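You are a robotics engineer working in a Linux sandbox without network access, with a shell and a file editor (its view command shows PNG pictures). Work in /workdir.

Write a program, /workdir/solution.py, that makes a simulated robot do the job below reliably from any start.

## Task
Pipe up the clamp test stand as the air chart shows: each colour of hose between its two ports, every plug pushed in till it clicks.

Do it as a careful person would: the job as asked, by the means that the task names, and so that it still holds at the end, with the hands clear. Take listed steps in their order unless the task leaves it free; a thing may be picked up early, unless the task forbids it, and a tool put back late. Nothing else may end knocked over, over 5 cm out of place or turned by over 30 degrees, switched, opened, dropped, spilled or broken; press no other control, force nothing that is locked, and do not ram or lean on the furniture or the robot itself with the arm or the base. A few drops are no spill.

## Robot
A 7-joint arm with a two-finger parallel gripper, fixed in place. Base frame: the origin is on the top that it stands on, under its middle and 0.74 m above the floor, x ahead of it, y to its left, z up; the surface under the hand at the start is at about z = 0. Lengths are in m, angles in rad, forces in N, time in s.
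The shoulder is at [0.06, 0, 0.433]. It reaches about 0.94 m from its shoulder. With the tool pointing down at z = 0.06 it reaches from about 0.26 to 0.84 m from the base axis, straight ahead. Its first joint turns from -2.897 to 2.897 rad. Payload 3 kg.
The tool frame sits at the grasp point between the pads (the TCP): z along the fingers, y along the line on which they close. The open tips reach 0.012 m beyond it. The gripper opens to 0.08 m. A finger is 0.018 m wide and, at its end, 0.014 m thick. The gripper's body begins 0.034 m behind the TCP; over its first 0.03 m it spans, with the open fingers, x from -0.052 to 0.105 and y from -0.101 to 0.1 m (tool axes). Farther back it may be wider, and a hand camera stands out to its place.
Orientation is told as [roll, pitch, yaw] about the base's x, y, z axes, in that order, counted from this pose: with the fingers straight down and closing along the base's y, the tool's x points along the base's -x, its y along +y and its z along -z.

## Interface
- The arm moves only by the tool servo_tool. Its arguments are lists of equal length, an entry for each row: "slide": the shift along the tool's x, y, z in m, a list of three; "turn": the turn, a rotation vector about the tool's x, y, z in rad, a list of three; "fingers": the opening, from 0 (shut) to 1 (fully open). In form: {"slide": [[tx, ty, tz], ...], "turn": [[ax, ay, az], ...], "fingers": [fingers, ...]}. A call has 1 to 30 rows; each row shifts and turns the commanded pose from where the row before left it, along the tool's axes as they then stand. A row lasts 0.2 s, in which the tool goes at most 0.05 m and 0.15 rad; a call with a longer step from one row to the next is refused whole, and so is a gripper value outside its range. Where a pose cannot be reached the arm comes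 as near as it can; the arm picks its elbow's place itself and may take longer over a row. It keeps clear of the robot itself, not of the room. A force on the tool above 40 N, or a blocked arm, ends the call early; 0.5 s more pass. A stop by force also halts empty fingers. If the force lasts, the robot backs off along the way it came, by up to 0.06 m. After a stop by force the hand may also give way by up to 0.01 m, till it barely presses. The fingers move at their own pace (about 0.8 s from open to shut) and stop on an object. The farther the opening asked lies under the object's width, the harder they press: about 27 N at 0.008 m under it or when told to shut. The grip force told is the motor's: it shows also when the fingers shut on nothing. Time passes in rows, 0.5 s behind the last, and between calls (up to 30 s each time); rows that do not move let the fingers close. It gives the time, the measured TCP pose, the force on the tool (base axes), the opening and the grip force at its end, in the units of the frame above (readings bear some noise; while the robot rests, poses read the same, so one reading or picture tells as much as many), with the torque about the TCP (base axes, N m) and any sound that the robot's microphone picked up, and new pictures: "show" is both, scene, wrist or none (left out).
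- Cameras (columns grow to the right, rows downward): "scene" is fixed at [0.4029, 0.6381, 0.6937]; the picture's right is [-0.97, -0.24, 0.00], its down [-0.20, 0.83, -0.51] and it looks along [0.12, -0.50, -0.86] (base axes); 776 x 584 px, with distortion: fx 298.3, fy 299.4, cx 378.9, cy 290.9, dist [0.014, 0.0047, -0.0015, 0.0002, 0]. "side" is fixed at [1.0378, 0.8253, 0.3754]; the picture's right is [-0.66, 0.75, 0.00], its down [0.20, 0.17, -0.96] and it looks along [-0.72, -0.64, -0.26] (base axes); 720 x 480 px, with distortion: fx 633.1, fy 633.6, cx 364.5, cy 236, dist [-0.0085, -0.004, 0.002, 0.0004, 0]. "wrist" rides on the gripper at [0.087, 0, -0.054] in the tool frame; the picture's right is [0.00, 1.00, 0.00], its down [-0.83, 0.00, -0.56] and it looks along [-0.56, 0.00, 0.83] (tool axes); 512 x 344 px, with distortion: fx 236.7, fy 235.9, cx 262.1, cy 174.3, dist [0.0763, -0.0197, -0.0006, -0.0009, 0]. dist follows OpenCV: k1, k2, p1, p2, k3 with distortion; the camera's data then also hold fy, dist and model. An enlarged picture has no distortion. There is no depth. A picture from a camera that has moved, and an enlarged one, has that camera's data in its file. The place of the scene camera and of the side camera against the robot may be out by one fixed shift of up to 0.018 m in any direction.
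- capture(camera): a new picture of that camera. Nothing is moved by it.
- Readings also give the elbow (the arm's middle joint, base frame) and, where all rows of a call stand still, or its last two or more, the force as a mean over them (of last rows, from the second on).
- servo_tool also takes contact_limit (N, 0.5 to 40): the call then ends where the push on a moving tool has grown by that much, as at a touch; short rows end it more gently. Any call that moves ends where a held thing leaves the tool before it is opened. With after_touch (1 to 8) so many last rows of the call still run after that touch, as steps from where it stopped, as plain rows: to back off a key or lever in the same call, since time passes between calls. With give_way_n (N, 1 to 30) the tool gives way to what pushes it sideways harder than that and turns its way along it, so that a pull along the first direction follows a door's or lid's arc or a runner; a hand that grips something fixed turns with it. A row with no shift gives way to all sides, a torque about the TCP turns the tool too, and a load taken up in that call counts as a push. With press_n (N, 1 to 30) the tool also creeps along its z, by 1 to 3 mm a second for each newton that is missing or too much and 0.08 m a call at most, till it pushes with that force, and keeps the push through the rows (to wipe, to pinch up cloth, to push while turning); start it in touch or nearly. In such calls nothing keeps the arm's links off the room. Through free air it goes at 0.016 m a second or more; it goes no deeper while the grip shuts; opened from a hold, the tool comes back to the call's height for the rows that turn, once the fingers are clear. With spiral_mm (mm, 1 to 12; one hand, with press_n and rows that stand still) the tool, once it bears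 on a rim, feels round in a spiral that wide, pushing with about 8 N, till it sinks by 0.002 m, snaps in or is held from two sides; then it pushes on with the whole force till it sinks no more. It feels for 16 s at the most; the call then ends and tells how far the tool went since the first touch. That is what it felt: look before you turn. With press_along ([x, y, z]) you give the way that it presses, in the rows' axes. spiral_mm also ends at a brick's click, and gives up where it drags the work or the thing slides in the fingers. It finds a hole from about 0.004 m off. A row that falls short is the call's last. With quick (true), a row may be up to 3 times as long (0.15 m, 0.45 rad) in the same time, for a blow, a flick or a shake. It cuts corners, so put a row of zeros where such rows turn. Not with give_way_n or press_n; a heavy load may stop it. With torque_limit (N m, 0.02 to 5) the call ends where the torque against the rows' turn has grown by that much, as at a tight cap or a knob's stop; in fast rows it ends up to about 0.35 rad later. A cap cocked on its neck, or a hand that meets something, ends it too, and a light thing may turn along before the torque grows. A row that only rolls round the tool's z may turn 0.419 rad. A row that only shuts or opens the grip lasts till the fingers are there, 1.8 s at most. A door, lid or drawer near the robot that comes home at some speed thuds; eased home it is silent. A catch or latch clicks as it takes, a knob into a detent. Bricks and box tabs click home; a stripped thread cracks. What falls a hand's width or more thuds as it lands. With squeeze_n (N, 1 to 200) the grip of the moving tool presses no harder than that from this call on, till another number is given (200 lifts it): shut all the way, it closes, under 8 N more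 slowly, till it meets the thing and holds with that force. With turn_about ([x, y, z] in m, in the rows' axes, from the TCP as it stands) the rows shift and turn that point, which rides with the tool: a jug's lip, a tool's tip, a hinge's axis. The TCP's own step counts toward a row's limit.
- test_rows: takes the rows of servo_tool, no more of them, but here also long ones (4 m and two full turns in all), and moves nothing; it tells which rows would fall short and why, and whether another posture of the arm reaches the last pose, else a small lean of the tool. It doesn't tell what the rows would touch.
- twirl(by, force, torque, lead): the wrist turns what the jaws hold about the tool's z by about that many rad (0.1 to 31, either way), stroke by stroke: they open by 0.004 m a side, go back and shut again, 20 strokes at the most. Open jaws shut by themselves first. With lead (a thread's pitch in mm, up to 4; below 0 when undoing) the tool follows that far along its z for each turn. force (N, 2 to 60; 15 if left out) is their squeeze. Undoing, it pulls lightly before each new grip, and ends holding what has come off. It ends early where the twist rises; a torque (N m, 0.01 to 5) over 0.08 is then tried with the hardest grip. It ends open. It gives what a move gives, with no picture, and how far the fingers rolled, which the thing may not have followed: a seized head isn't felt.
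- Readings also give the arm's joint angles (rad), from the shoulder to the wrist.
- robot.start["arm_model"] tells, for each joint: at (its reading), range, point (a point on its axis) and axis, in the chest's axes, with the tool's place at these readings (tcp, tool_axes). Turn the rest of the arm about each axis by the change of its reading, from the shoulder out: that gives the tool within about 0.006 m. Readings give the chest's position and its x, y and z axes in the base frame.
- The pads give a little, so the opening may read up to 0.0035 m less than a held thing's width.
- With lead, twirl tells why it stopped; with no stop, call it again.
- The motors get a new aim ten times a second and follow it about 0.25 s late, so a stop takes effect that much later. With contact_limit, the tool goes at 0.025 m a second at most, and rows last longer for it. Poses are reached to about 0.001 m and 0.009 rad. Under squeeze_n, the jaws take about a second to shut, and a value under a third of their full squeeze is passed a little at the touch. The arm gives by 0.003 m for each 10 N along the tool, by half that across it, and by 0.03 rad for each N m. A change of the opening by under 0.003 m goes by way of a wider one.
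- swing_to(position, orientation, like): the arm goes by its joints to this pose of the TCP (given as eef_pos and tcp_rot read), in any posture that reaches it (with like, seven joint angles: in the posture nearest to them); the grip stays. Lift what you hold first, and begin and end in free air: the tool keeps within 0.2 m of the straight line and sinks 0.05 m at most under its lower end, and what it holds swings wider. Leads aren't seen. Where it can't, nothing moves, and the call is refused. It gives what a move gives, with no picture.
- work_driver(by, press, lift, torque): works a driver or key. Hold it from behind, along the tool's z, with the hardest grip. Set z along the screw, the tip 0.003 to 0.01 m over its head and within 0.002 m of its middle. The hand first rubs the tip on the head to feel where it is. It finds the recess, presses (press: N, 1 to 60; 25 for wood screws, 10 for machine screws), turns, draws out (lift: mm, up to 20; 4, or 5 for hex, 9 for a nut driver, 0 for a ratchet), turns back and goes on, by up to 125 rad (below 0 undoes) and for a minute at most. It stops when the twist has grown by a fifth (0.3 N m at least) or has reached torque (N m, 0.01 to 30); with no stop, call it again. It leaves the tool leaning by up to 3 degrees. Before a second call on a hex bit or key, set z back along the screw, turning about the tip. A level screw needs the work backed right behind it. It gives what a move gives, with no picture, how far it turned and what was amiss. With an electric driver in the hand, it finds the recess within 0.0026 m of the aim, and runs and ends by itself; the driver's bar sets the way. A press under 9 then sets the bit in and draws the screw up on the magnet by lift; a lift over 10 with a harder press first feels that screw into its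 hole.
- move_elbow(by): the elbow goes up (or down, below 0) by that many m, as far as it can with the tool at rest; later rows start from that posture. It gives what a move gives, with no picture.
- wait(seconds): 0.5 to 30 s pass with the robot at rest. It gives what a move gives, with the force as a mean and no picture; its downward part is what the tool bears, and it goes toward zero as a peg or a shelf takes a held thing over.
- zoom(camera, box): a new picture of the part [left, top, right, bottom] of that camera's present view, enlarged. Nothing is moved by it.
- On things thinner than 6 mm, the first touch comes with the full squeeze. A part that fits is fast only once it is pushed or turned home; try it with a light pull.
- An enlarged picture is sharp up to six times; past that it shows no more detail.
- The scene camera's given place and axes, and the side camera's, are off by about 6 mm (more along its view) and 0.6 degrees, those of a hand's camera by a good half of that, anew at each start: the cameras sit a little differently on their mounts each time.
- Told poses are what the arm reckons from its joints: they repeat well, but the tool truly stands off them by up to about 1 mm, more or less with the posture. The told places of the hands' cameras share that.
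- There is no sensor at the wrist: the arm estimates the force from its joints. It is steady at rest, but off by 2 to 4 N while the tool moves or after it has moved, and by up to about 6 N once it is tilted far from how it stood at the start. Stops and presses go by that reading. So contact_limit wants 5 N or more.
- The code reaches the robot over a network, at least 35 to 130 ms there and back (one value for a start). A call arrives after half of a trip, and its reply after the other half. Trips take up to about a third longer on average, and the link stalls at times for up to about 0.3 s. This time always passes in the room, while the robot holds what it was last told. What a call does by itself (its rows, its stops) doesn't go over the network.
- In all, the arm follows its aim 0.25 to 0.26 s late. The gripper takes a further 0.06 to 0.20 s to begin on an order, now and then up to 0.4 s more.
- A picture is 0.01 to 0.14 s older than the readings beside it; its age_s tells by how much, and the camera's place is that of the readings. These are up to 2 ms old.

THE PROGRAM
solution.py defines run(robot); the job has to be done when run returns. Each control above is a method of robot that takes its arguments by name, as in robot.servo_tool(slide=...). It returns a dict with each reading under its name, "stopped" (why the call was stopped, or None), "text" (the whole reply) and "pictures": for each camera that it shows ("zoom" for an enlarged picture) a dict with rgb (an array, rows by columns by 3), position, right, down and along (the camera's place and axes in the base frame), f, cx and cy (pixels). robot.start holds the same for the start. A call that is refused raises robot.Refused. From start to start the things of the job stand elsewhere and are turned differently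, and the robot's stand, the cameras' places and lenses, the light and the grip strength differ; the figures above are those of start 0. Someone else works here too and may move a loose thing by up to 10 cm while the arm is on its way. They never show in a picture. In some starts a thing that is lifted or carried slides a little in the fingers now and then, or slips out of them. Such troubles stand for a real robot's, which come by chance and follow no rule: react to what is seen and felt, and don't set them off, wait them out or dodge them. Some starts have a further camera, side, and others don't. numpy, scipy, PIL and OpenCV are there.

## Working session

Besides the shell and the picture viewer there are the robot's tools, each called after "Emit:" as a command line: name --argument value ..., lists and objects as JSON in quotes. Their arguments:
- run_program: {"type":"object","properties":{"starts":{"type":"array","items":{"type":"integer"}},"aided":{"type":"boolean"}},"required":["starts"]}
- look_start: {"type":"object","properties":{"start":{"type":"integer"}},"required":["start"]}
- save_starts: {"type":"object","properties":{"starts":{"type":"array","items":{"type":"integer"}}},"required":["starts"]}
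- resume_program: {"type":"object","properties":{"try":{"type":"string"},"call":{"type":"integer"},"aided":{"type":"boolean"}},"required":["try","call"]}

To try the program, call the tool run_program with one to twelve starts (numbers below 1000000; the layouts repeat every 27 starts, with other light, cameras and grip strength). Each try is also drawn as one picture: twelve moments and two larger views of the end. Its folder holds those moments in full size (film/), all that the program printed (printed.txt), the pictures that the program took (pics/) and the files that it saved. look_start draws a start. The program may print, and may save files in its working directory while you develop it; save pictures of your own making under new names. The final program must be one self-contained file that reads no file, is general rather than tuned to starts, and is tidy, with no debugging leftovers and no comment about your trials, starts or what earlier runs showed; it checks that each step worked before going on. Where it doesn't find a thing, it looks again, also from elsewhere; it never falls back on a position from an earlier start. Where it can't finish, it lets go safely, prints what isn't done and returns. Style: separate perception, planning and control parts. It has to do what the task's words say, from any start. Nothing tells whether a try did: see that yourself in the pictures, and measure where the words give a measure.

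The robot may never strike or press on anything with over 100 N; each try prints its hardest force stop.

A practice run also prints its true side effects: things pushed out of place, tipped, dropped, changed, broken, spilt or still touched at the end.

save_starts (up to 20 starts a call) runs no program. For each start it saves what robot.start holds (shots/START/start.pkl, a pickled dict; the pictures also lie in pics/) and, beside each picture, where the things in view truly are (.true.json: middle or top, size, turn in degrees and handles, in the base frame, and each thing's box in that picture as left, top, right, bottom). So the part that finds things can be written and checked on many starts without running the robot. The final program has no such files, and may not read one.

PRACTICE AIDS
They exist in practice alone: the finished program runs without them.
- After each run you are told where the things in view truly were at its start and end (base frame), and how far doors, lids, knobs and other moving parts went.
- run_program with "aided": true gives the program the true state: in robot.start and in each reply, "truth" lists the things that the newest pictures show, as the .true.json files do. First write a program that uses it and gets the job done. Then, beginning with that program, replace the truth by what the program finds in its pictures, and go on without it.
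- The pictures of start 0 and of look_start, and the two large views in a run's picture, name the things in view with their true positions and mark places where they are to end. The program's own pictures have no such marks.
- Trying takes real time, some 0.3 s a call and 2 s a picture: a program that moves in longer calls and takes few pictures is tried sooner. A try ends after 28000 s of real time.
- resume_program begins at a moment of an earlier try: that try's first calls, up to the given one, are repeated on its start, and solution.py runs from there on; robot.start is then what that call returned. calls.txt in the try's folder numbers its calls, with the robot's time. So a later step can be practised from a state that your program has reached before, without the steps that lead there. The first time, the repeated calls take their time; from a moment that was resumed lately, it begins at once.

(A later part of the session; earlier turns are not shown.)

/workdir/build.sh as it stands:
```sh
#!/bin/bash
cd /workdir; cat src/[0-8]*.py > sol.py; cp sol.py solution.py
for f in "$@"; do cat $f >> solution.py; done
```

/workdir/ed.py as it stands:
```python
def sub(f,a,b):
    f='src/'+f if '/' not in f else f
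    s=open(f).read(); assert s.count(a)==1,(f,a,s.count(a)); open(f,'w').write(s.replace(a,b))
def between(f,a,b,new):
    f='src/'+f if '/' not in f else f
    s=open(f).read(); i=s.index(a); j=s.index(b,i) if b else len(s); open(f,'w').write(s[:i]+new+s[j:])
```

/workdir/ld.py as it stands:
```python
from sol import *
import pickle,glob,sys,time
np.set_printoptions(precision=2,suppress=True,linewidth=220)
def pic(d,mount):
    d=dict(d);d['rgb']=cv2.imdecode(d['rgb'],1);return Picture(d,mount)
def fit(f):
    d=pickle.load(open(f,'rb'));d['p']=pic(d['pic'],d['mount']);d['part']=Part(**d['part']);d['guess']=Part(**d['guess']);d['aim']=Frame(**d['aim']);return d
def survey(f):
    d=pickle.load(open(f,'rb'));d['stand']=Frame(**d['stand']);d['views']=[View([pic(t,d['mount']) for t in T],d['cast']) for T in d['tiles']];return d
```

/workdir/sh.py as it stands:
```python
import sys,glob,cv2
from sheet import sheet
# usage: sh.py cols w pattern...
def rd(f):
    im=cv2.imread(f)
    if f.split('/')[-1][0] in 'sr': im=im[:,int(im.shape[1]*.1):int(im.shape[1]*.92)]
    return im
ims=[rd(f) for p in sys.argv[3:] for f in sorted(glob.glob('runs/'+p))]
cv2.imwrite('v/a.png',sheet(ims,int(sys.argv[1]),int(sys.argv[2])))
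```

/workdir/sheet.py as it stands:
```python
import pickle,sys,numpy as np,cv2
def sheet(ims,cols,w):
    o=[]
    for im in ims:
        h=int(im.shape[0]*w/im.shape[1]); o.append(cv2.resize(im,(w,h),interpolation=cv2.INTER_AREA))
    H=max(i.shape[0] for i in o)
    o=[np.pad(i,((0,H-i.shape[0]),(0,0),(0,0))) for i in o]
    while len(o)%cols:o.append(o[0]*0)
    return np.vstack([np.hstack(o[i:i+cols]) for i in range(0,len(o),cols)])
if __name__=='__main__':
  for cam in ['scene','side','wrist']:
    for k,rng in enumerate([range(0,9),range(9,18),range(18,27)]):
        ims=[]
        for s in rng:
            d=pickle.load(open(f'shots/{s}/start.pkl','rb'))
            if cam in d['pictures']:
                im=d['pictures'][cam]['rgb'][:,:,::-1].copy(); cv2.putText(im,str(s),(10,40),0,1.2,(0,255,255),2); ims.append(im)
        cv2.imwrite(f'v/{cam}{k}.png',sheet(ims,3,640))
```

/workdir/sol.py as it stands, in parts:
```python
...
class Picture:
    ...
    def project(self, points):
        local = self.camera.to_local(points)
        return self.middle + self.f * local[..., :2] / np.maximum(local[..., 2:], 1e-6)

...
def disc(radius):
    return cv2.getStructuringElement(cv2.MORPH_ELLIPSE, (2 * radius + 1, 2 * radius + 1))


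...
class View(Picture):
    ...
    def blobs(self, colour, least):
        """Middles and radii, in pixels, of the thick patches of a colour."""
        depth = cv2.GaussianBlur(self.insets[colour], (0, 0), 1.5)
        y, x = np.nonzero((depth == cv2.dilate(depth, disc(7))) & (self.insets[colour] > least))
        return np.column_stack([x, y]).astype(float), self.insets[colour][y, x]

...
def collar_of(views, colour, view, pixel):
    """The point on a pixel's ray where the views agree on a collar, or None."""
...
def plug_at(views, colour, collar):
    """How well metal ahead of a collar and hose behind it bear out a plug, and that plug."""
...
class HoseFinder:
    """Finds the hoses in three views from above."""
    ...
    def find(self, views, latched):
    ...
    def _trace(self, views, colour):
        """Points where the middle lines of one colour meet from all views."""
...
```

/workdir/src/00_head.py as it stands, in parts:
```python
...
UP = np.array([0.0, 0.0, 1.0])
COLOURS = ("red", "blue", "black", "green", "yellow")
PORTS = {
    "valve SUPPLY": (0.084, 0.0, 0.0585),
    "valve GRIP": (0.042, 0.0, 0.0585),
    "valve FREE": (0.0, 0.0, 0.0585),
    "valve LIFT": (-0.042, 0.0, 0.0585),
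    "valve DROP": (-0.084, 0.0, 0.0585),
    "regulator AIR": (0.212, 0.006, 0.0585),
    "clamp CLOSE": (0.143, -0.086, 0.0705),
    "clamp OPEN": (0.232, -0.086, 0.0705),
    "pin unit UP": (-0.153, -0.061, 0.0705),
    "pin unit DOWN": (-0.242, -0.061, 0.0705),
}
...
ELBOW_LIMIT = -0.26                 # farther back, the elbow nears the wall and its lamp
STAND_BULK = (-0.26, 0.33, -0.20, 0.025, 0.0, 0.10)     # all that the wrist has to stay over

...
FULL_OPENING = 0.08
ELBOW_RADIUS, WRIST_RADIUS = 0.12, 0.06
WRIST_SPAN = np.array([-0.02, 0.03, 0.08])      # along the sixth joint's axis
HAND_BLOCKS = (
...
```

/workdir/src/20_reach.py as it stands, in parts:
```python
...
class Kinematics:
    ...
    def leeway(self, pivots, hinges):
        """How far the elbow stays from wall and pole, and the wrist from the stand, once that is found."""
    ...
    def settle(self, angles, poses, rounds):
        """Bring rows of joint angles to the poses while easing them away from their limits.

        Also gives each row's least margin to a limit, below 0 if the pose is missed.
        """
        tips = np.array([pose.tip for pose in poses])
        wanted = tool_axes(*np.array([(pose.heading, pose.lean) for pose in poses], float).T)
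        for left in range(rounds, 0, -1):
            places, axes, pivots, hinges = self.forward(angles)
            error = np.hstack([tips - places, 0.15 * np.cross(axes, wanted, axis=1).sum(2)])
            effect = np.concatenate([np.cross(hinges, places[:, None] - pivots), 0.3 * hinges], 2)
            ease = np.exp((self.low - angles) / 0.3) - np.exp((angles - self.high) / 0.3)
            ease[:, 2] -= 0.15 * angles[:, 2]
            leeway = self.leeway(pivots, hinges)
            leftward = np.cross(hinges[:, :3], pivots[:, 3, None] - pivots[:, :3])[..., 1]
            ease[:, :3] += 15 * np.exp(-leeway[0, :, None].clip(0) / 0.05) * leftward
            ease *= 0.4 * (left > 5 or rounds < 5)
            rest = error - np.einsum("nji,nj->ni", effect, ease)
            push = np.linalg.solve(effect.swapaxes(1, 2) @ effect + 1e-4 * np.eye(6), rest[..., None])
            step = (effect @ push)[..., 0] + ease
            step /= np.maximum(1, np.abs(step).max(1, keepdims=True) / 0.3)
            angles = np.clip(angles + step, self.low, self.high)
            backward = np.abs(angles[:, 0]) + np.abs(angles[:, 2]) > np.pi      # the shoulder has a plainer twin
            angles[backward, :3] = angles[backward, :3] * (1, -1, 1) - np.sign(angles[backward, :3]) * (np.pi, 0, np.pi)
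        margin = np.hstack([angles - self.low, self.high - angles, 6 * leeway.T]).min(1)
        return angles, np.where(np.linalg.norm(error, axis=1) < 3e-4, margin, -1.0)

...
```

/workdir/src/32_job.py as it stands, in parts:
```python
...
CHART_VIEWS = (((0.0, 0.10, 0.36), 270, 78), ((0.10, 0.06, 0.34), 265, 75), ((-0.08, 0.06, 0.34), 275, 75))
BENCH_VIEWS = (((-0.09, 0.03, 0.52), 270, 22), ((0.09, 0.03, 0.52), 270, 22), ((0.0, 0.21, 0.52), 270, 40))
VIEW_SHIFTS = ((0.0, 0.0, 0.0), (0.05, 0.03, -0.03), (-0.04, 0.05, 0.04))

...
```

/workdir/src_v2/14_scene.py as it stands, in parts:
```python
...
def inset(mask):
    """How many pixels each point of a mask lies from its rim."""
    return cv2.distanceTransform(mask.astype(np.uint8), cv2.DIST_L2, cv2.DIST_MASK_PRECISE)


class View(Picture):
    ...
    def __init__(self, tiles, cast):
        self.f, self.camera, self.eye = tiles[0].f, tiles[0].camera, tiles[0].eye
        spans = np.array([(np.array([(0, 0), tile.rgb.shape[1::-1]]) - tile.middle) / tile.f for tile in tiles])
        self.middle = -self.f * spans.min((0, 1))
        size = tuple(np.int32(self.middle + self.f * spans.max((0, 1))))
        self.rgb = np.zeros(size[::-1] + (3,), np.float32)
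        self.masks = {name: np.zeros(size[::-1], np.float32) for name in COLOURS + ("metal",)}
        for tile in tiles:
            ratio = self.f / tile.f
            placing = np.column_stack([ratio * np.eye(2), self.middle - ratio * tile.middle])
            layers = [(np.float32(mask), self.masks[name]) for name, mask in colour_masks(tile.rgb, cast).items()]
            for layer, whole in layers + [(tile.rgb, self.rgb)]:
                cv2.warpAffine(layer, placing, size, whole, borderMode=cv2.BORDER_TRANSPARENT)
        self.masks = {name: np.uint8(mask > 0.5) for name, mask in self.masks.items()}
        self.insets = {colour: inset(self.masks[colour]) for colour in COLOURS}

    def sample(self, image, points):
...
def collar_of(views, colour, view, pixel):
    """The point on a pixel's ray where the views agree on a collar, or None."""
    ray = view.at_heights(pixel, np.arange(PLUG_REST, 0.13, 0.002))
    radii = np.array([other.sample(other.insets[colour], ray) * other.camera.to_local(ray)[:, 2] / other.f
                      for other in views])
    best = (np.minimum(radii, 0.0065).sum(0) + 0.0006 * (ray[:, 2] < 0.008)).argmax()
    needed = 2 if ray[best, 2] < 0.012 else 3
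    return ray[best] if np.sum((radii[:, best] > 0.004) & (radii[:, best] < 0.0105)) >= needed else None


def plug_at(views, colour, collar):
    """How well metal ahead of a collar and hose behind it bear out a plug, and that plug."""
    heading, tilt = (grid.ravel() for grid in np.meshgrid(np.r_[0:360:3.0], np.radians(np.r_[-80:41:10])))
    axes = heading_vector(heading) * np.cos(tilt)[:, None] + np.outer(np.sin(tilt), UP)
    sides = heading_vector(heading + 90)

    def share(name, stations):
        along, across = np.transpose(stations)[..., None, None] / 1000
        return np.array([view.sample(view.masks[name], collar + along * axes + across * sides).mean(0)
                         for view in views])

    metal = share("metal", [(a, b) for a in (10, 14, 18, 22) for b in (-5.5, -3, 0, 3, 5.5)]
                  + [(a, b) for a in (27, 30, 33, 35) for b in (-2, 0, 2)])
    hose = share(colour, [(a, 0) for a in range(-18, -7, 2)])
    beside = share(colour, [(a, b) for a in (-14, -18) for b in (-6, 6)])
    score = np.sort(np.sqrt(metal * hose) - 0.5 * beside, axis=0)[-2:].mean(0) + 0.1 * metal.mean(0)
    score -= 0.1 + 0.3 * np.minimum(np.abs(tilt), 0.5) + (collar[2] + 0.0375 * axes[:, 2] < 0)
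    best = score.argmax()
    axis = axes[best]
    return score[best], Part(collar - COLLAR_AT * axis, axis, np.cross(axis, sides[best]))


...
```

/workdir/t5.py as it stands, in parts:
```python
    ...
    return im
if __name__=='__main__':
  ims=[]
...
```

```bash
cd /workdir && cat > e1.py <<'EOF'
from ed import *
sub('00_head.py','ELBOW_RADIUS, WRIST_RADIUS = 0.12, 0.06','ELBOW_RADIUS, WRIST_RADIUS = 0.085, 0.06')
sub('00_head.py','(-0.26, 0.33, -0.20, 0.025, 0.0, 0.10) ','(-0.26, 0.33, -0.20, 0.02, 0.0, 0.09)  ')
sub('20_reach.py','6 * leeway.T','8 * leeway.T')
sub('32_job.py','((-0.09, 0.03, 0.52), 270, 22), ((0.09, 0.03, 0.52), 270, 22)','((-0.07, 0.03, 0.52), 270, 22), ((0.11, 0.03, 0.52), 270, 22)')
sub('32_job.py','(-0.04, 0.05, 0.04))','(0.02, 0.06, 0.04))')
EOF
python e1.py; ./build.sh; python k5.py | head -20; python sh.py 2 900 '009_start26/s0[2345].jpg'
```

```text
(0.43, 0.078) [0.34 0.62 0.72 0.96 1.14 1.21 1.15 1.34 1.29 0.55 0.46 0.86 1.09 0.55]
   yellow 392.0 [-0.09  0.32  0.3   2.92 -0.49  0.74 -2.96] [0.11] elbow [0.24 0.01 0.71] [[0.19 0.29 0.17]] gap 0.015
   green 72.0 [ 2.15  1.2  -0.98  2.77  1.06  0.98  1.8 ] [0.27] elbow [-0.05  0.3   0.5 ] [[0.48 0.05 0.13]] gap 0.015
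   black 148.0 [ 0.79  1.   -0.59  2.22  0.48 -0.43  0.62] [0.06] elbow [0.31 0.18 0.55] [[0.37 0.22 0.03]] gap 0.004
(0.43, 0.128) [0.33 0.72 0.85 1.06 1.24 1.33 1.32 1.25 1.2  0.59 0.47 0.99 1.05 0.67]
   yellow 392.0 [ 0.17  0.33  0.26  2.88 -0.23  0.75 -3.01] [0.16] elbow [0.23 0.05 0.71] [[0.18 0.28 0.17]] gap 0.015
   green 444.0 [ 0.34  0.36  0.24  2.76 -0.92  0.87 -3.1 ] [0.27] elbow [0.23 0.08 0.7 ] [[0.21 0.27 0.17]] gap 0.019
   black 148.0 [ 0.93  1.03 -0.6   2.17  0.7  -0.35  0.52] [0.1] elbow [0.28 0.22 0.54] [[0.35 0.2  0.04]] gap 0.004
(0.43, 0.178) [0.35 0.84 0.98 1.17 1.37 1.45 1.31 1.09 0.9  0.66 0.47 1.12 0.97 0.81]
   yellow 392.0 [ 0.45  0.34  0.19  2.81  0.    0.78 -3.05] [0.23] elbow [0.22 0.09 0.7 ] [[0.17 0.26 0.17]] gap 0.015
   green 448.0 [ 0.49  0.39  0.25  2.69 -0.82  0.91 -3.13] [0.35] elbow [0.22 0.11 0.7 ] [[0.19 0.27 0.17]] gap 0.019
   black 148.0 [ 1.1   1.1  -0.66  2.08  1.04 -0.22  0.34] [0.15] elbow [0.25 0.26 0.52] [[0.34 0.18 0.04]] gap 0.004
(0.48, 0.078) [0.61 0.74 0.85 1.13 1.33 1.39 1.28 1.27 1.27 0.71 0.52 0.99 1.02 0.65]
   yellow 400.0 [-0.02  0.35  0.27  2.8  -0.55  0.83 -3.03] [0.23] elbow [0.24 0.02 0.7 ] [[0.2  0.3  0.17]] gap 0.019
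   green 88.0 [ 2.07  1.17 -0.93  2.75  1.    0.71  1.63] [0.28] elbow [-0.03  0.3   0.51] [[0.49 0.07 0.11]] gap 0.019
   black 152.0 [ 0.66  1.02 -0.52  2.06  0.49 -0.4   0.46] [0.09] elbow [0.33 0.15 0.54] [[0.34 0.22 0.03]] gap 0.005
(0.48, 0.178) [0.82 0.97 1.09 1.34 1.26 1.25 1.21 0.91 0.51 0.82 0.54 1.04 0.87 0.91]
   yellow 424.0 [ 0.44  0.38  0.26  2.7  -0.49  0.89 -3.07] [0.33] elbow [0.22 0.1  0.7 ] [[0.18 0.27 0.17]] gap 0.013
   green 80.0 [-0.91 -1.36  2.06  2.52  0.99  1.17  1.81] [0.25] elbow [-0.08  0.3   0.46] [[0.38 0.03 0.12]] gap 0.019
   black 152.0 [ 0.98  1.13 -0.63  1.93  0.98 -0.21  0.26] [0.15] elbow [0.28 0.23 0.51] [[0.32 0.18 0.04]] gap 0.005
```

View /workdir/v/a.png

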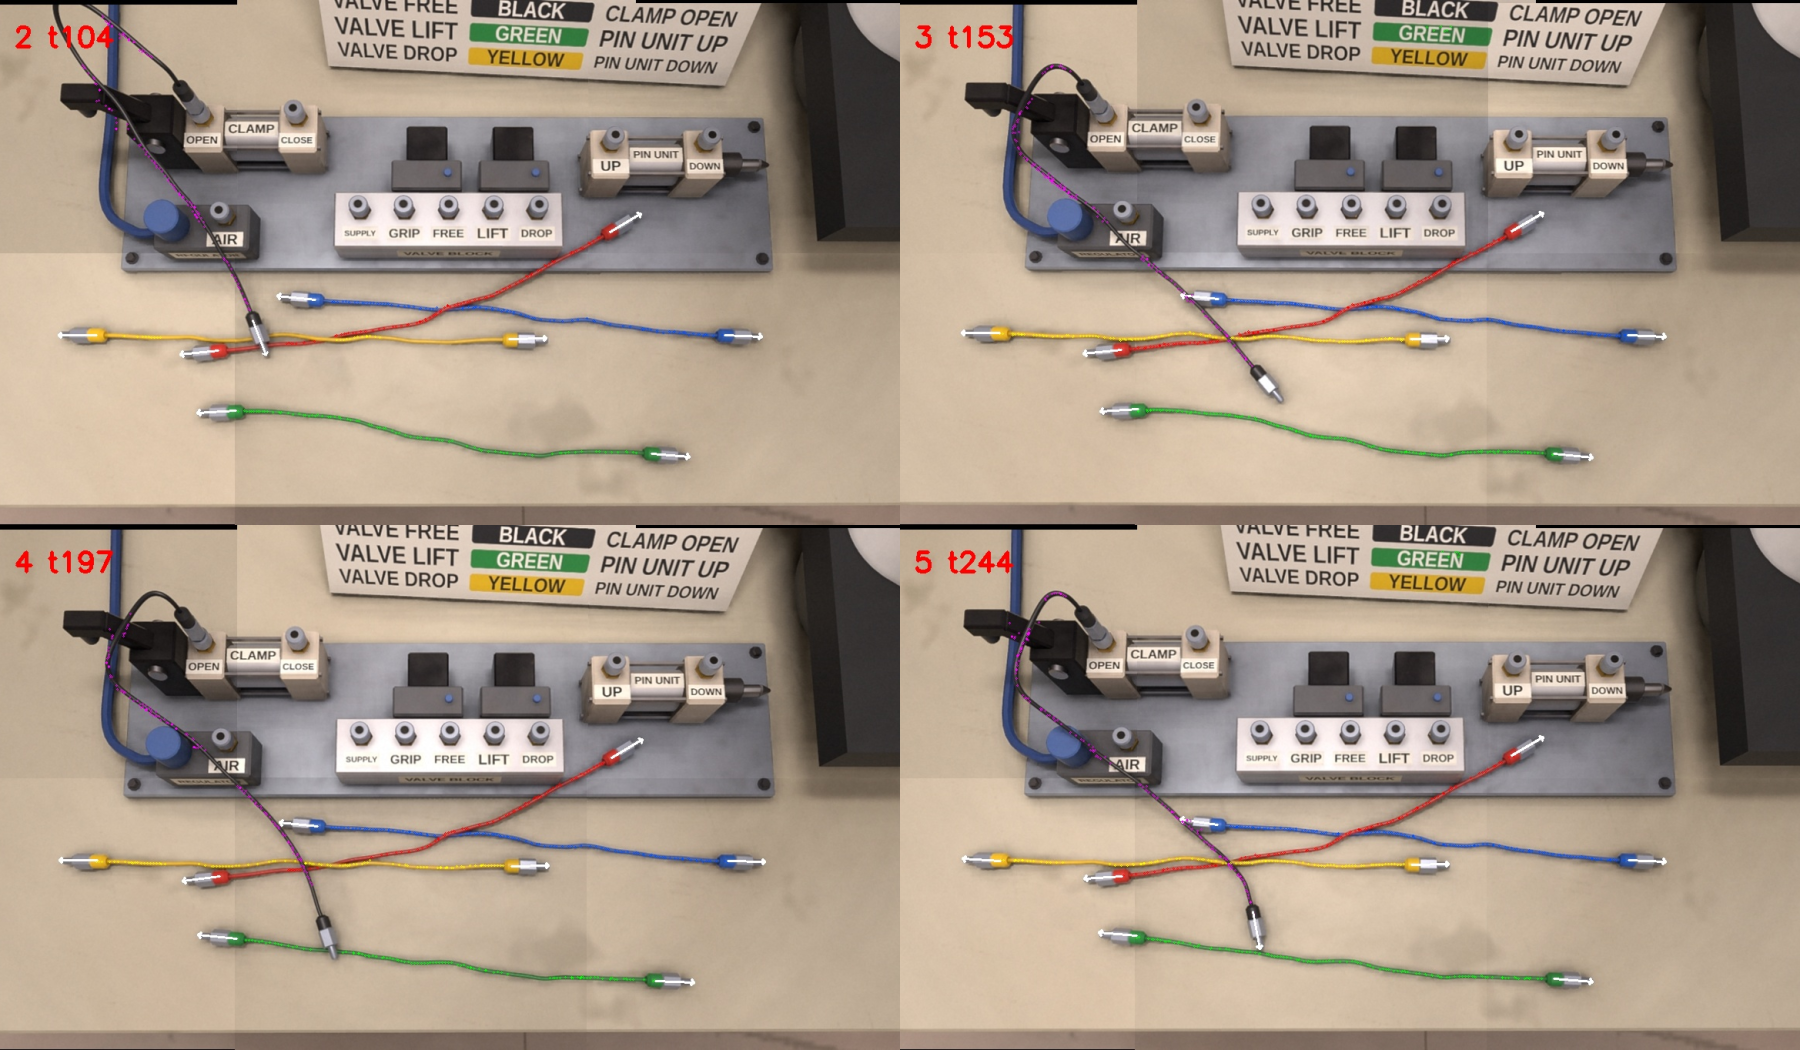

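```bash
cd /workdir && cat > e1.py <<'EOF'
from ed import *
sub('00_head.py','ELBOW_RADIUS, WRIST_RADIUS = 0.085, 0.06','ELBOW_RADIUS, WRIST_RADIUS = 0.09, 0.05')
sub('00_head.py','np.array([-0.02, 0.03, 0.08])','np.array([-0.01, 0.03, 0.07])')
EOF
python e1.py; ./build.sh; cat > t12.py <<'EOF'
from ld import *
PIP=dict(red=['valve SUPPLY','regulator AIR'],blue=['valve GRIP','clamp CLOSE'],black=['valve FREE','clamp OPEN'],green=['valve LIFT','pin unit UP'],yellow=['valve DROP','pin unit DOWN'])
ims=[]
d=survey('runs/009_start26/s01.pkl');F=HoseFinder(d['stand'],PIP);F.find(d['views'],set())
for n in (3,4):
    d=survey('runs/009_start26/s%02d.pkl'%n);V=d['views'];tr=F._trace(V,'black');e=tr[tr[:,1].argmax()];print(e)
    for v in V:
        u=v.project(e).astype(int);sl=np.s_[max(u[1]-60,0):u[1]+60,u[0]-60:u[0]+60]
        a=v.rgb[sl][...,::-1].astype(np.uint8);b=a.copy();b[v.masks['black'][sl]>0]=(255,0,255);b[v.masks['metal'][sl]>0]=(255,255,0)
        ims.append(cv2.resize(np.vstack([a,b]),(300,600),interpolation=0))
        for px,r in zip(*v.blobs('black',0.004*v.f/v.eye[2])):
            if np.linalg.norm(px-u)<60:
                c=collar_of(V,'black',v,px);print(px,r,c,c is not None and plug_at(V,'black',c)[0])
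cv2.imwrite('v/a.png',np.hstack(ims))
EOF
python t12.py
```

```text
[0.58 0.32 0.  ]
[495. 505.] 5.656854 None False
[720. 509.] 8.485281 None False
[605. 482.] 8.485281 None False
[0.62 0.32 0.  ]
[457. 537.] 9.848858 None False
[679. 539.] 8.246211 None False
```

View /workdir/v/a.png

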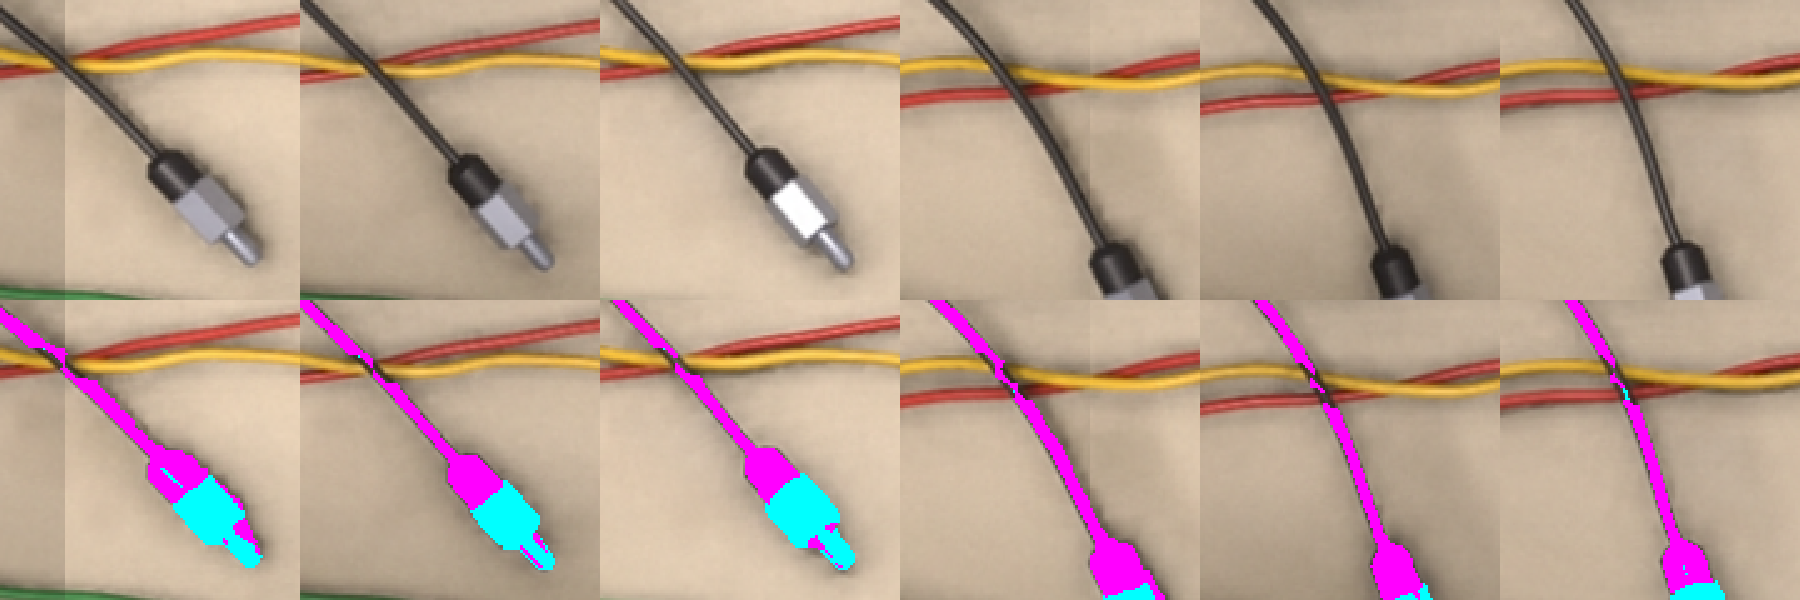

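```bash
cd /workdir && cat > t13.py <<'EOF'
from ld import *
from multiprocessing import Pool
cv2.setNumThreads(1)
PIP=dict(red=['valve SUPPLY','regulator AIR'],blue=['valve GRIP','clamp CLOSE'],black=['valve FREE','clamp OPEN'],green=['valve LIFT','pin unit UP'],yellow=['valve DROP','pin unit DOWN'])
def one(r):
    F=None;out=[];n=0
    for f in sorted(glob.glob(r+'/s*.pkl')):
        d=survey(f);F=F or HoseFinder(d['stand'],PIP);H=F.find(d['views'],d['latched'])
        for c,h in H.items():
            n+=2-len(h.ports)
            if len(h.plugs)+len(h.ports)<2: out.append(f[-7:-4]+c)
    return r,n,out
if __name__=='__main__':
    for x in Pool(6).map(one,sorted(glob.glob('runs/'+sys.argv[1]))):print(*x)
EOF
nproc; time python t13.py '009*'; cat > e1.py <<'EOF'
from ed import *
sub('14_scene.py','''        self.insets = {colour: inset(self.masks[colour]) for colour in COLOURS}
''','''        self.insets = {colour: inset(cv2.morphologyEx(self.masks[colour], cv2.MORPH_CLOSE, disc(2)))
                       for colour in COLOURS}
''')
between('14_scene.py','    best = (np.minimum(radii','\n\ndef plug_at','''    agreed = np.sum((radii > 0.004) & (radii < 0.0105), 0) >= np.where(ray[:, 2] < 0.012, 2, 3)
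    score = agreed * (np.minimum(radii, 0.0065).sum(0) + 0.0006 * (ray[:, 2] < 0.008))
    return ray[score.argmax()] if agreed.any() else None
''')
EOF
python e1.py; ./build.sh; python t13.py '009*'
```

```text
2
runs/009_start0 109 []
runs/009_start1 102 ['s17green', 's18yellow']
runs/009_start26 133 ['s03black', 's04black', 's16yellow', 's18yellow']
runs/009_start3 145 ['s06blue']
runs/009_start4 67 []
runs/009_start5 86 []
runs/009_start0 109 []
runs/009_start1 102 ['s17green', 's18yellow']
runs/009_start26 133 ['s16yellow', 's18yellow']
runs/009_start3 145 ['s06blue']
runs/009_start4 67 []
runs/009_start5 86 []
real	2m35.170s
user	4m59.574s
sys	0m3.617s
```

```bash
cd /workdir && python sh.py 3 640 '009_start0/s0[28].jpg' '009_start1/s07.jpg' '009_start1/s19.jpg' '009_start1/s20.jpg' '009_start26/s08.jpg' '009_start26/s13.jpg' '009_start3/s0[239].jpg' '009_start4/s0[47].jpg' '009_start5/s04.jpg' '009_start5/s1[36].jpg'
```

```text
(no output)
```

View /workdir/v/a.png

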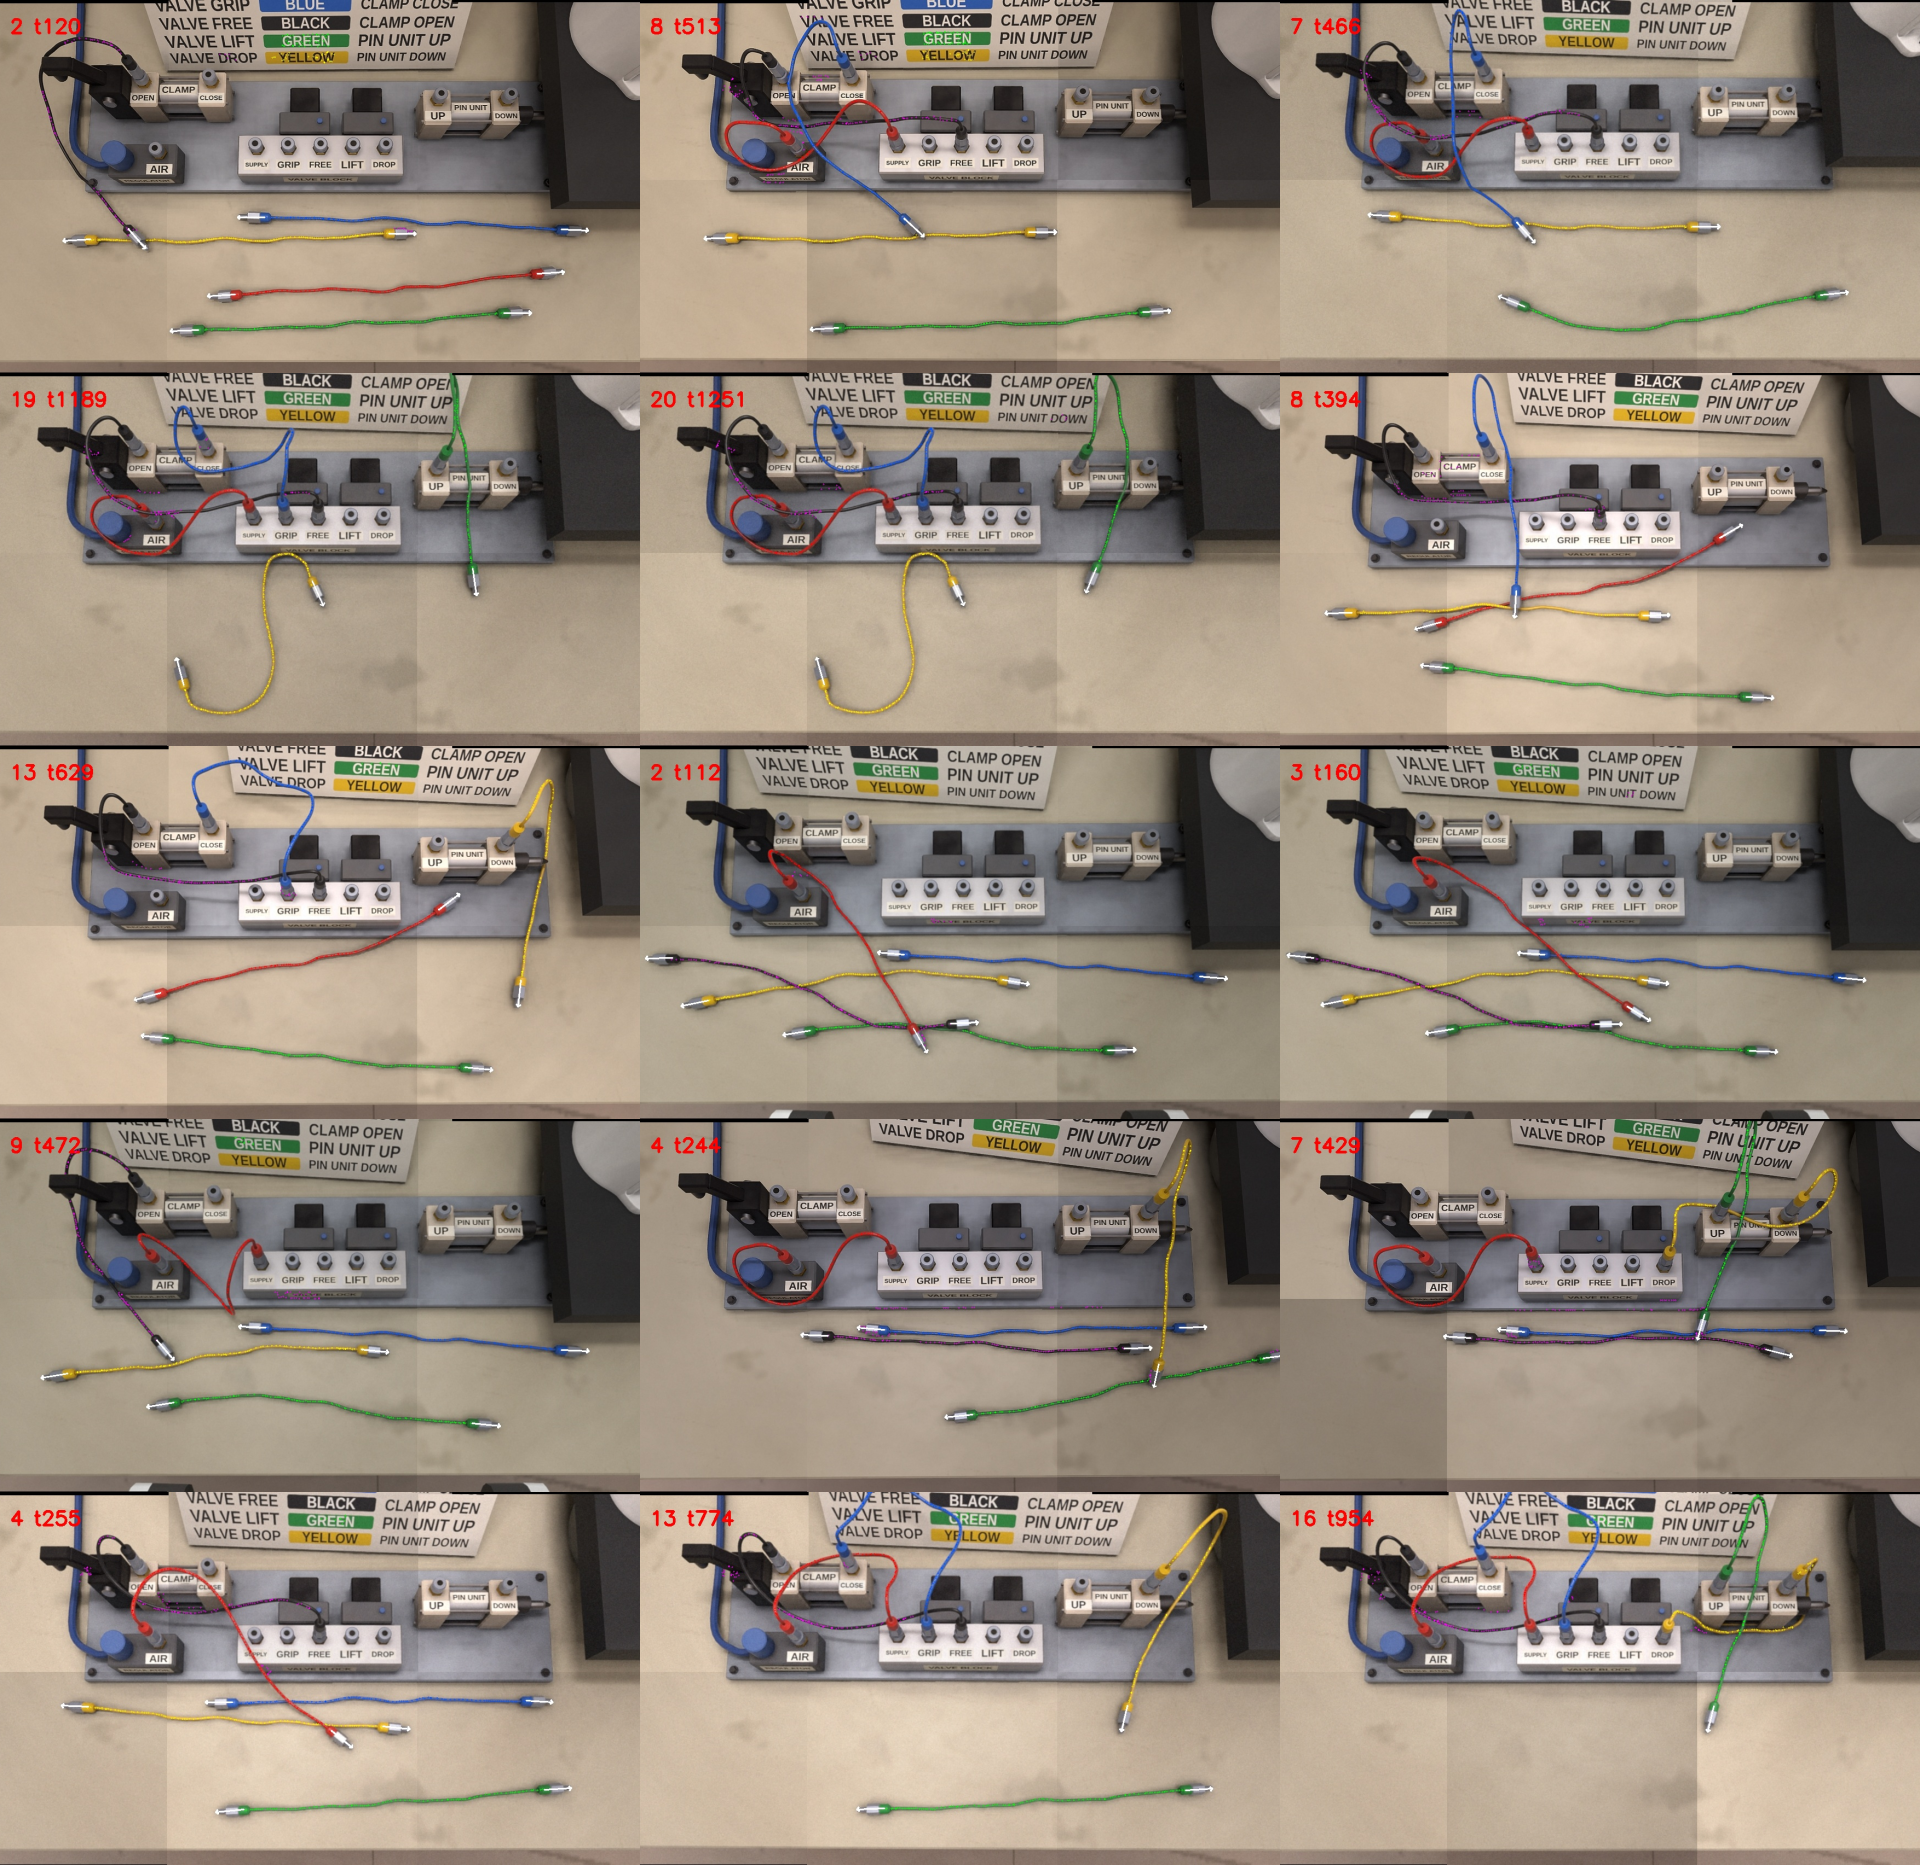

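```bash
cd /workdir && awk '/survey 18 green/,0' runs/009_start1/log.txt | grep -v "fit \|survey .* yellow" | cut -c1-170 | head -70
```

```text
1120.4 c915 survey 18 green 222  {'yellow'} [0.542 0.383 0.007] h-18 t0 [0.11  0.371 0.007] h-171 t0
1120.4 c915 < next_grasp . . -> Grasp(23.0 green Pose([0.5343 0.3859 0.016 ] h342 l45.0) plug tail 0.00)
1120.4 c915 > take_plug
1124.9 c916     servo [0.4296, 0.4187, 0.4225] h270 l40 F [1.2, -1.0, -2.2] w 0.05  
1127.2 c917     swing [0.5347, 0.3863, 0.2396] h328 l45 F [2.7, 0.8, -0.6] w 0.05  
1128.8 c918     swing [0.5346, 0.3855, 0.056] h342 l45 F [0.6, -0.3, -1.8] w 0.05  
1129.6 c919     servo [0.5344, 0.3859, 0.0558] h342 l45 F [1.2, 0.6, -1.4] w 0.05  
1131.5 c921     servo [0.535, 0.3857, 0.0362] h342 l47 F [4.0, 0.3, -0.7] w 0.026  
1133.3 c922     servo [0.5354, 0.3855, 0.0185] h342 l47 F [1.0, -0.5, 5.5] w 0.0262  
1134.5 c923     servo [0.5355, 0.385, 0.0185] h342 l47 F [-0.1, -0.6, 4.8] w 0.0146  
1136.6 c924     servo [0.5354, 0.3849, 0.0857] h342 l46 F [2.4, -0.1, -2.9] w 0.0146  
1136.6 c925 > plug_in
1136.6 c925 < insertion green Part([-0.0025  0.0005  0.0147] [ 0.708 -0.005  0.706]) pin unit UP 341.913 -> Pose([0.2765 0.128  0.0886] h448 l-45.1)
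1136.6 c925 > lay_out
1136.6 c925 < landing green [0.2765 0.1158 0.0705] 0.290 [0.4296 0.1767 0.    ] -> Grasp(1.5 green Pose([0.2068 0.3666 0.016 ] h106 l45.0) plug tail 0.00)
1139.1 c926     swing [0.5352, 0.3851, 0.1598] h341 l47 F [1.4, -0.1, -0.6] w 0.0146  
1141.1 c927     swing [0.3908, 0.3811, 0.3252] h339 l26 F [1.0, 0.3, -1.5] w 0.0146  
1142.8 c928     swing [0.2463, 0.377, 0.49] h363 l3 F [1.0, -0.1, -1.7] w 0.0146  
1145.5 c929     swing [0.2063, 0.4307, 0.49] h440 l0 F [0.2, -0.2, -1.4] w 0.0146  
1147.1 c930     servo [0.2065, 0.4306, 0.49] h440 l0 F [-0.1, -0.1, -1.6] w 0.0146  
1147.1 c931 truth hang [0.206, 0.43, 0.476] tool [-0.7 -0.4 14. ] -33.0 44
1147.1 c931 truth hang [0.058, 0.321, 0.138] tool [-134.4 -126.6  352. ] 1.0 22
1150.3 c932     servo [0.2068, 0.4313, 0.4203] h440 l0 F [1.1, 0.0, -1.0] w 0.0146  
1153.6 c933     servo [0.2438, 0.2969, 0.3803] h440 l0 F [0.2, 0.5, 0.1] w 0.0146  
1156.0 c934     swing [0.2772, 0.1279, 0.1997] h439 l-45 F [1.0, -0.2, -1.6] w 0.0146  
1157.4 c935     swing [0.2769, 0.1281, 0.1128] h448 l-45 F [1.6, -0.7, -0.4] w 0.0146  
1158.3 c936     servo [0.2768, 0.1282, 0.1124] h448 l-45 F [2.5, -0.6, -0.1] w 0.0146  
1158.3 c937 < sight pin unit UP 448.000 -> Pose([0.2774 0.1272 0.0913] h448 l-45.0)
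1160.0 c938     servo [0.2778, 0.1274, 0.1074] h448 l-45 F [1.3, -0.8, 0.0] w 0.0146  
1161.8 c939     servo [0.2774, 0.1273, 0.0986] h448 l-45 F [1.6, -0.6, 2.3] w 0.0146  
1161.8 c939 < enter . -> True
1163.7 c940     servo [0.278, 0.1274, 0.0917] h448 l-45 F [-0.7, -2.7, 8.9] w 0.0146  
1164.7 c941     servo [0.2776, 0.1275, 0.089] h448 l-45 F [2.3, -1.6, 9.5] w 0.0146   heard: snap
1165.9 c942     servo [0.2775, 0.1273, 0.0891] h448 l-45 F [2.3, -1.1, -5.2] w 0.0146  
1165.9 c942 > let_go
1167.6 c943     servo [0.2776, 0.1273, 0.089] h448 l-45 F [2.7, -0.8, -0.7] w 0.0216  
1169.1 c944     servo [0.2779, 0.1486, 0.1121] h448 l-45 F [2.4, -0.6, -2.2] w 0.0216  
1170.3 c945     servo [0.2789, 0.1839, 0.1472] h448 l-45 F [1.4, -1.6, -1.7] w 0.0216  
1172.6 c946     servo [0.2793, 0.1844, 0.2995] h448 l-45 F [1.7, -1.5, -1.1] w 0.0216  
1174.3 c947     servo [0.2794, 0.1844, 0.2992] h448 l-45 F [1.8, -1.3, -0.6] w 0.0799  
1179.1 c948     swing [0.3392, 0.2671, 0.4372] h270 l22 F [0.3, -1.2, -1.0] w 0.0799  
1180.0 c949     servo [0.3392, 0.267, 0.437] h270 l22 F [0.1, -0.6, -1.3] w 0.0799  
1182.8 c956     swing [0.5195, 0.2663, 0.4371] h270 l22 F [0.9, 0.9, -1.4] w 0.0799  
1183.7 c957     servo [0.5191, 0.2667, 0.437] h270 l22 F [1.0, 1.5, -2.0] w 0.0799  
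1187.2 c964     swing [0.4303, 0.4176, 0.4226] h270 l40 F [0.8, -0.1, -1.4] w 0.0799  
1188.8 c965     servo [0.4296, 0.4183, 0.4224] h270 l40 F [1.7, -1.6, -1.1] w 0.0799  
1188.8 c971 survey 19 green 126 {'pin unit UP'}  [0.215 0.251 0.015] h96 t0
1188.8 c971 < next_grasp . . -> Grasp(5.0 green Pose([0.2178 0.2298 0.0285] h250 l25.0) PINCH tail 0.20)
1188.8 c971 > take_hose
1193.2 c972     servo [0.4297, 0.4182, 0.4224] h270 l40 F [1.9, -1.6, -1.3] w 0.0265  
1196.2 c973     swing [0.2183, 0.2299, 0.2396] h248 l27 F [0.6, 0.1, -0.8] w 0.0265  
1197.5 c974     swing [0.2182, 0.23, 0.154] h248 l26 F [0.8, -0.2, -0.4] w 0.0265  
1198.9 c975     swing [0.2172, 0.2298, 0.0686] h250 l25 F [0.5, 0.0, -1.7] w 0.0265  
1200.3 c976     servo [0.2178, 0.2295, 0.0435] h250 l25 F [-0.4, -0.8, -1.6] w 0.0265  
1202.9 c977     servo [0.2179, 0.2298, 0.0252] h250 l25 F [1.8, 0.1, -1.0] w 0.0265  STOP stopped in row 9: the force on the tool changed by as much as was asked; the com
1204.6 c978     servo [0.2179, 0.2299, 0.0253] h250 l25 F [1.4, -0.4, -0.9] w 0.0027  
1204.6 c978 > draw_out
1204.6 c978 < landing green [0.2765 0.1158 0.1025] 0.310 [0.4296 0.1767 0.    ] -> Grasp(1.7 green Pose([0.2068 0.3666 0.016 ] h106 l45.0) plug tail 0.00)
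1208.9 c979     servo [0.2178, 0.2296, 0.0883] h250 l25 F [1.5, 0.2, -1.3] w 0.0027  
1216.3 c980     servo [0.2942, 0.2473, 0.2375] h250 l0 F [0.8, 0.1, -2.7] w 0.0027  
1220.6 c981     servo [0.2285, 0.2831, 0.1862] h256 l0 F [2.2, 0.1, -1.4] w 0.0027  
1226.5 c982     servo [0.2513, 0.2058, 0.0825] h256 l0 F [1.0, 0.1, 0.0] w 0.0027  
1226.5 c982 > let_go
1227.9 c983     servo [0.2513, 0.2058, 0.0825] h256 l0 F [1.4, 0.0, 0.0] w 0.0216  
1232.2 c984     servo [0.2516, 0.2055, 0.2597] h256 l-1 F [0.5, -0.3, -1.1] w 0.0216 OFF 0.040  out of reach, approached as far as the arm can: row 10 (row 10: joint 5, 6
1233.7 c985     servo [0.2515, 0.2055, 0.2596] h256 l-1 F [0.5, -0.5, -0.3] w 0.0799  
1235.9 c986     swing [0.2752, 0.2225, 0.2987] h235 l-17 F [-0.1, 0.5, -2.7] w 0.0799  
1240.1 c987     swing [0.2965, 0.237, 0.348] h317 l5 F [-0.6, 0.3, -2.4] w 0.0799  
1242.8 c988     swing [0.3398, 0.2671, 0.4376] h270 l22 F [0.7, 0.1, -1.0] w 0.0799  
1243.6 c989     servo [0.3396, 0.2671, 0.4377] h270 l22 F [0.0, -0.3, -1.1] w 0.0799  
```

```bash
cd /workdir && grep -h -B3 -A2 "passed its limit" runs/009_start[01]/log.txt | cut -c1-230; grep -A14 "c935 " runs/009_start1/log.txt | grep fit | cut -c1-200;  grep -B3 -A1 "no room" runs/009_start26/log.txt | cut -c1-200; grep "next_grasp.*yellow" runs/009_start26/log.txt | head -3
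```

```text
 397.0 c362     swing [0.2806, 0.2199, 0.0532] h357 l0 F [2.0, 0.2, 0.3] w 0.0262  
 398.4 c363     servo [0.2804, 0.2192, 0.0279] h357 l0 F [-1.2, -0.6, 0.6] w 0.0262  
 400.4 c364     servo [0.281, 0.2194, 0.0125] h357 l0 F [1.5, -0.4, 5.0] w 0.0262  
 401.3 c365     servo [0.2803, 0.219, 0.0126] h357 l-0 F [0.4, 0.0, 1.4] w 0.008  STOP stopped in row 1: the force on the tool passed its limit at 40 N (the readings are from after the stop); the c
 401.3 c365 > draw_out
 401.3 c365 < landing blue [0.5091 0.211  0.01  ] 0.390 [0.2806 0.2193 0.0132] -> Grasp(1.0 blue Pose([0.1885 0.2854 0.016 ] h167 l45.0) plug tail 0.00)
--
 585.3 c505     swing [0.307, 0.2778, 0.1477] h341 l6 F [0.8, -0.1, -0.6] w 0.0255  
 586.8 c506     swing [0.3063, 0.2782, 0.0561] h359 l-0 F [0.7, -0.2, -0.6] w 0.0255  
 588.2 c507     servo [0.3063, 0.2778, 0.0312] h360 l-0 F [1.0, -0.1, -0.4] w 0.0255  
 590.7 c508     servo [0.307, 0.2783, 0.0128] h360 l0 F [-0.3, -0.2, -0.4] w 0.0255  STOP stopped in row 8: the force on the tool passed its limit at 40 N (the readings are from after the stop); the c
 592.3 c509     servo [0.307, 0.2783, 0.0128] h360 l0 F [0.0, 0.1, -1.0] w 0.0123  
 592.3 c509 > draw_out
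--
 767.2 c649     swing [0.3027, 0.3167, 0.0577] h356 l0 F [0.5, 0.4, 0.2] w 0.0263  
 768.7 c650     servo [0.3025, 0.3169, 0.0321] h356 l0 F [0.3, -0.2, 0.1] w 0.0263  
 771.1 c651     servo [0.3025, 0.3171, 0.0123] h356 l0 F [-1.3, -0.5, 2.9] w 0.0262  
 772.2 c652     servo [0.3025, 0.3171, 0.0124] h356 l0 F [0.5, -0.8, -0.4] w 0.0183  STOP stopped in row 1: the force on the tool passed its limit at 40 N (the readings are from after the stop); the c
 772.2 c652 > draw_out
 772.2 c652 < landing yellow [0.2067 0.251  0.008 ] 0.390 [0.3024 0.3171 0.0176] -> Grasp(2.3 yellow Pose([0.5718 0.3349 0.016 ] h373 l45.0) plug tail 0.00)
1158.3 c937 fit 61 plug_edges q0.69 Part([0.2757 0.1161 0.1029] [-0.003 -0.002 -1.   ]) moved [-0.8214  0.2817 -1.1443] tool [-1.5 -0.3 15.4] ang 45.0 -0.2
1158.3 c937 fit 62 plug_edges q0.69 Part([0.2757 0.1161 0.1028] [-0.004 -0.017 -1.   ]) moved [-0.8225  0.3235 -1.1511] tool [-1.5 -0.3 15.3] ang 44.1 -0.2
1158.3 c937 fit 63 port_edges q0.53 Part([0.2767 0.1153 0.072 ] [0. 0. 1.]) moved [ 0.1583 -0.4527  1.5024] tool [19.8  0.7 37.7] ang -134.9 0.0
 313.3 c302     swing [0.8365, 0.2862, 0.0589] h360 l37 F [0.8, -1.1, 0.3] w 0.0501  
 314.1 c303     servo [0.8365, 0.2858, 0.0587] h360 l37 F [-0.4, -0.1, 0.3] w 0.0501  
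 314.1 c304 fit 13 plug_edges q0.66 Part([0.8432 0.2915 0.0055] [ 1.    -0.028  0.012]) moved [-1.4787  5.6316 -1.534 ] tool [-27.   -5.6  46.7] ang 53.7 1.6
 314.1 c304 !! take_plug there is no room to take the plug
 314.1 c304 > let_go
--
 497.7 c483     swing [0.8346, 0.2878, 0.0598] h360 l37 F [0.9, 0.2, -0.1] w 0.0501  
 498.5 c484     servo [0.8347, 0.2876, 0.0588] h360 l37 F [0.9, 0.7, -0.2] w 0.0501  
 498.5 c485 fit 26 plug_edges q0.72 Part([0.8425 0.292  0.0065] [0.999 0.006 0.033]) moved [-0.3597  4.4966 -0.54  ] tool [-25.5  -4.5  46.6] ang 54.9 -0.3
 498.5 c485 !! take_plug there is no room to take the plug
 498.5 c485 > let_go
 304.6 c299 < next_grasp . . -> Grasp(10.9 yellow Pose([0.8367 0.2859 0.019 ] h360 l37.0) plug tail 0.00)
 490.2 c480 < next_grasp . . -> Grasp(10.9 yellow Pose([0.8349 0.2875 0.019 ] h360 l37.0) plug tail 0.00)
 515.1 c512 < next_grasp . . -> Grasp(11.0 yellow Pose([0.4428 0.2944 0.0184] h358 l0.0) PINCH tail 0.07)
```

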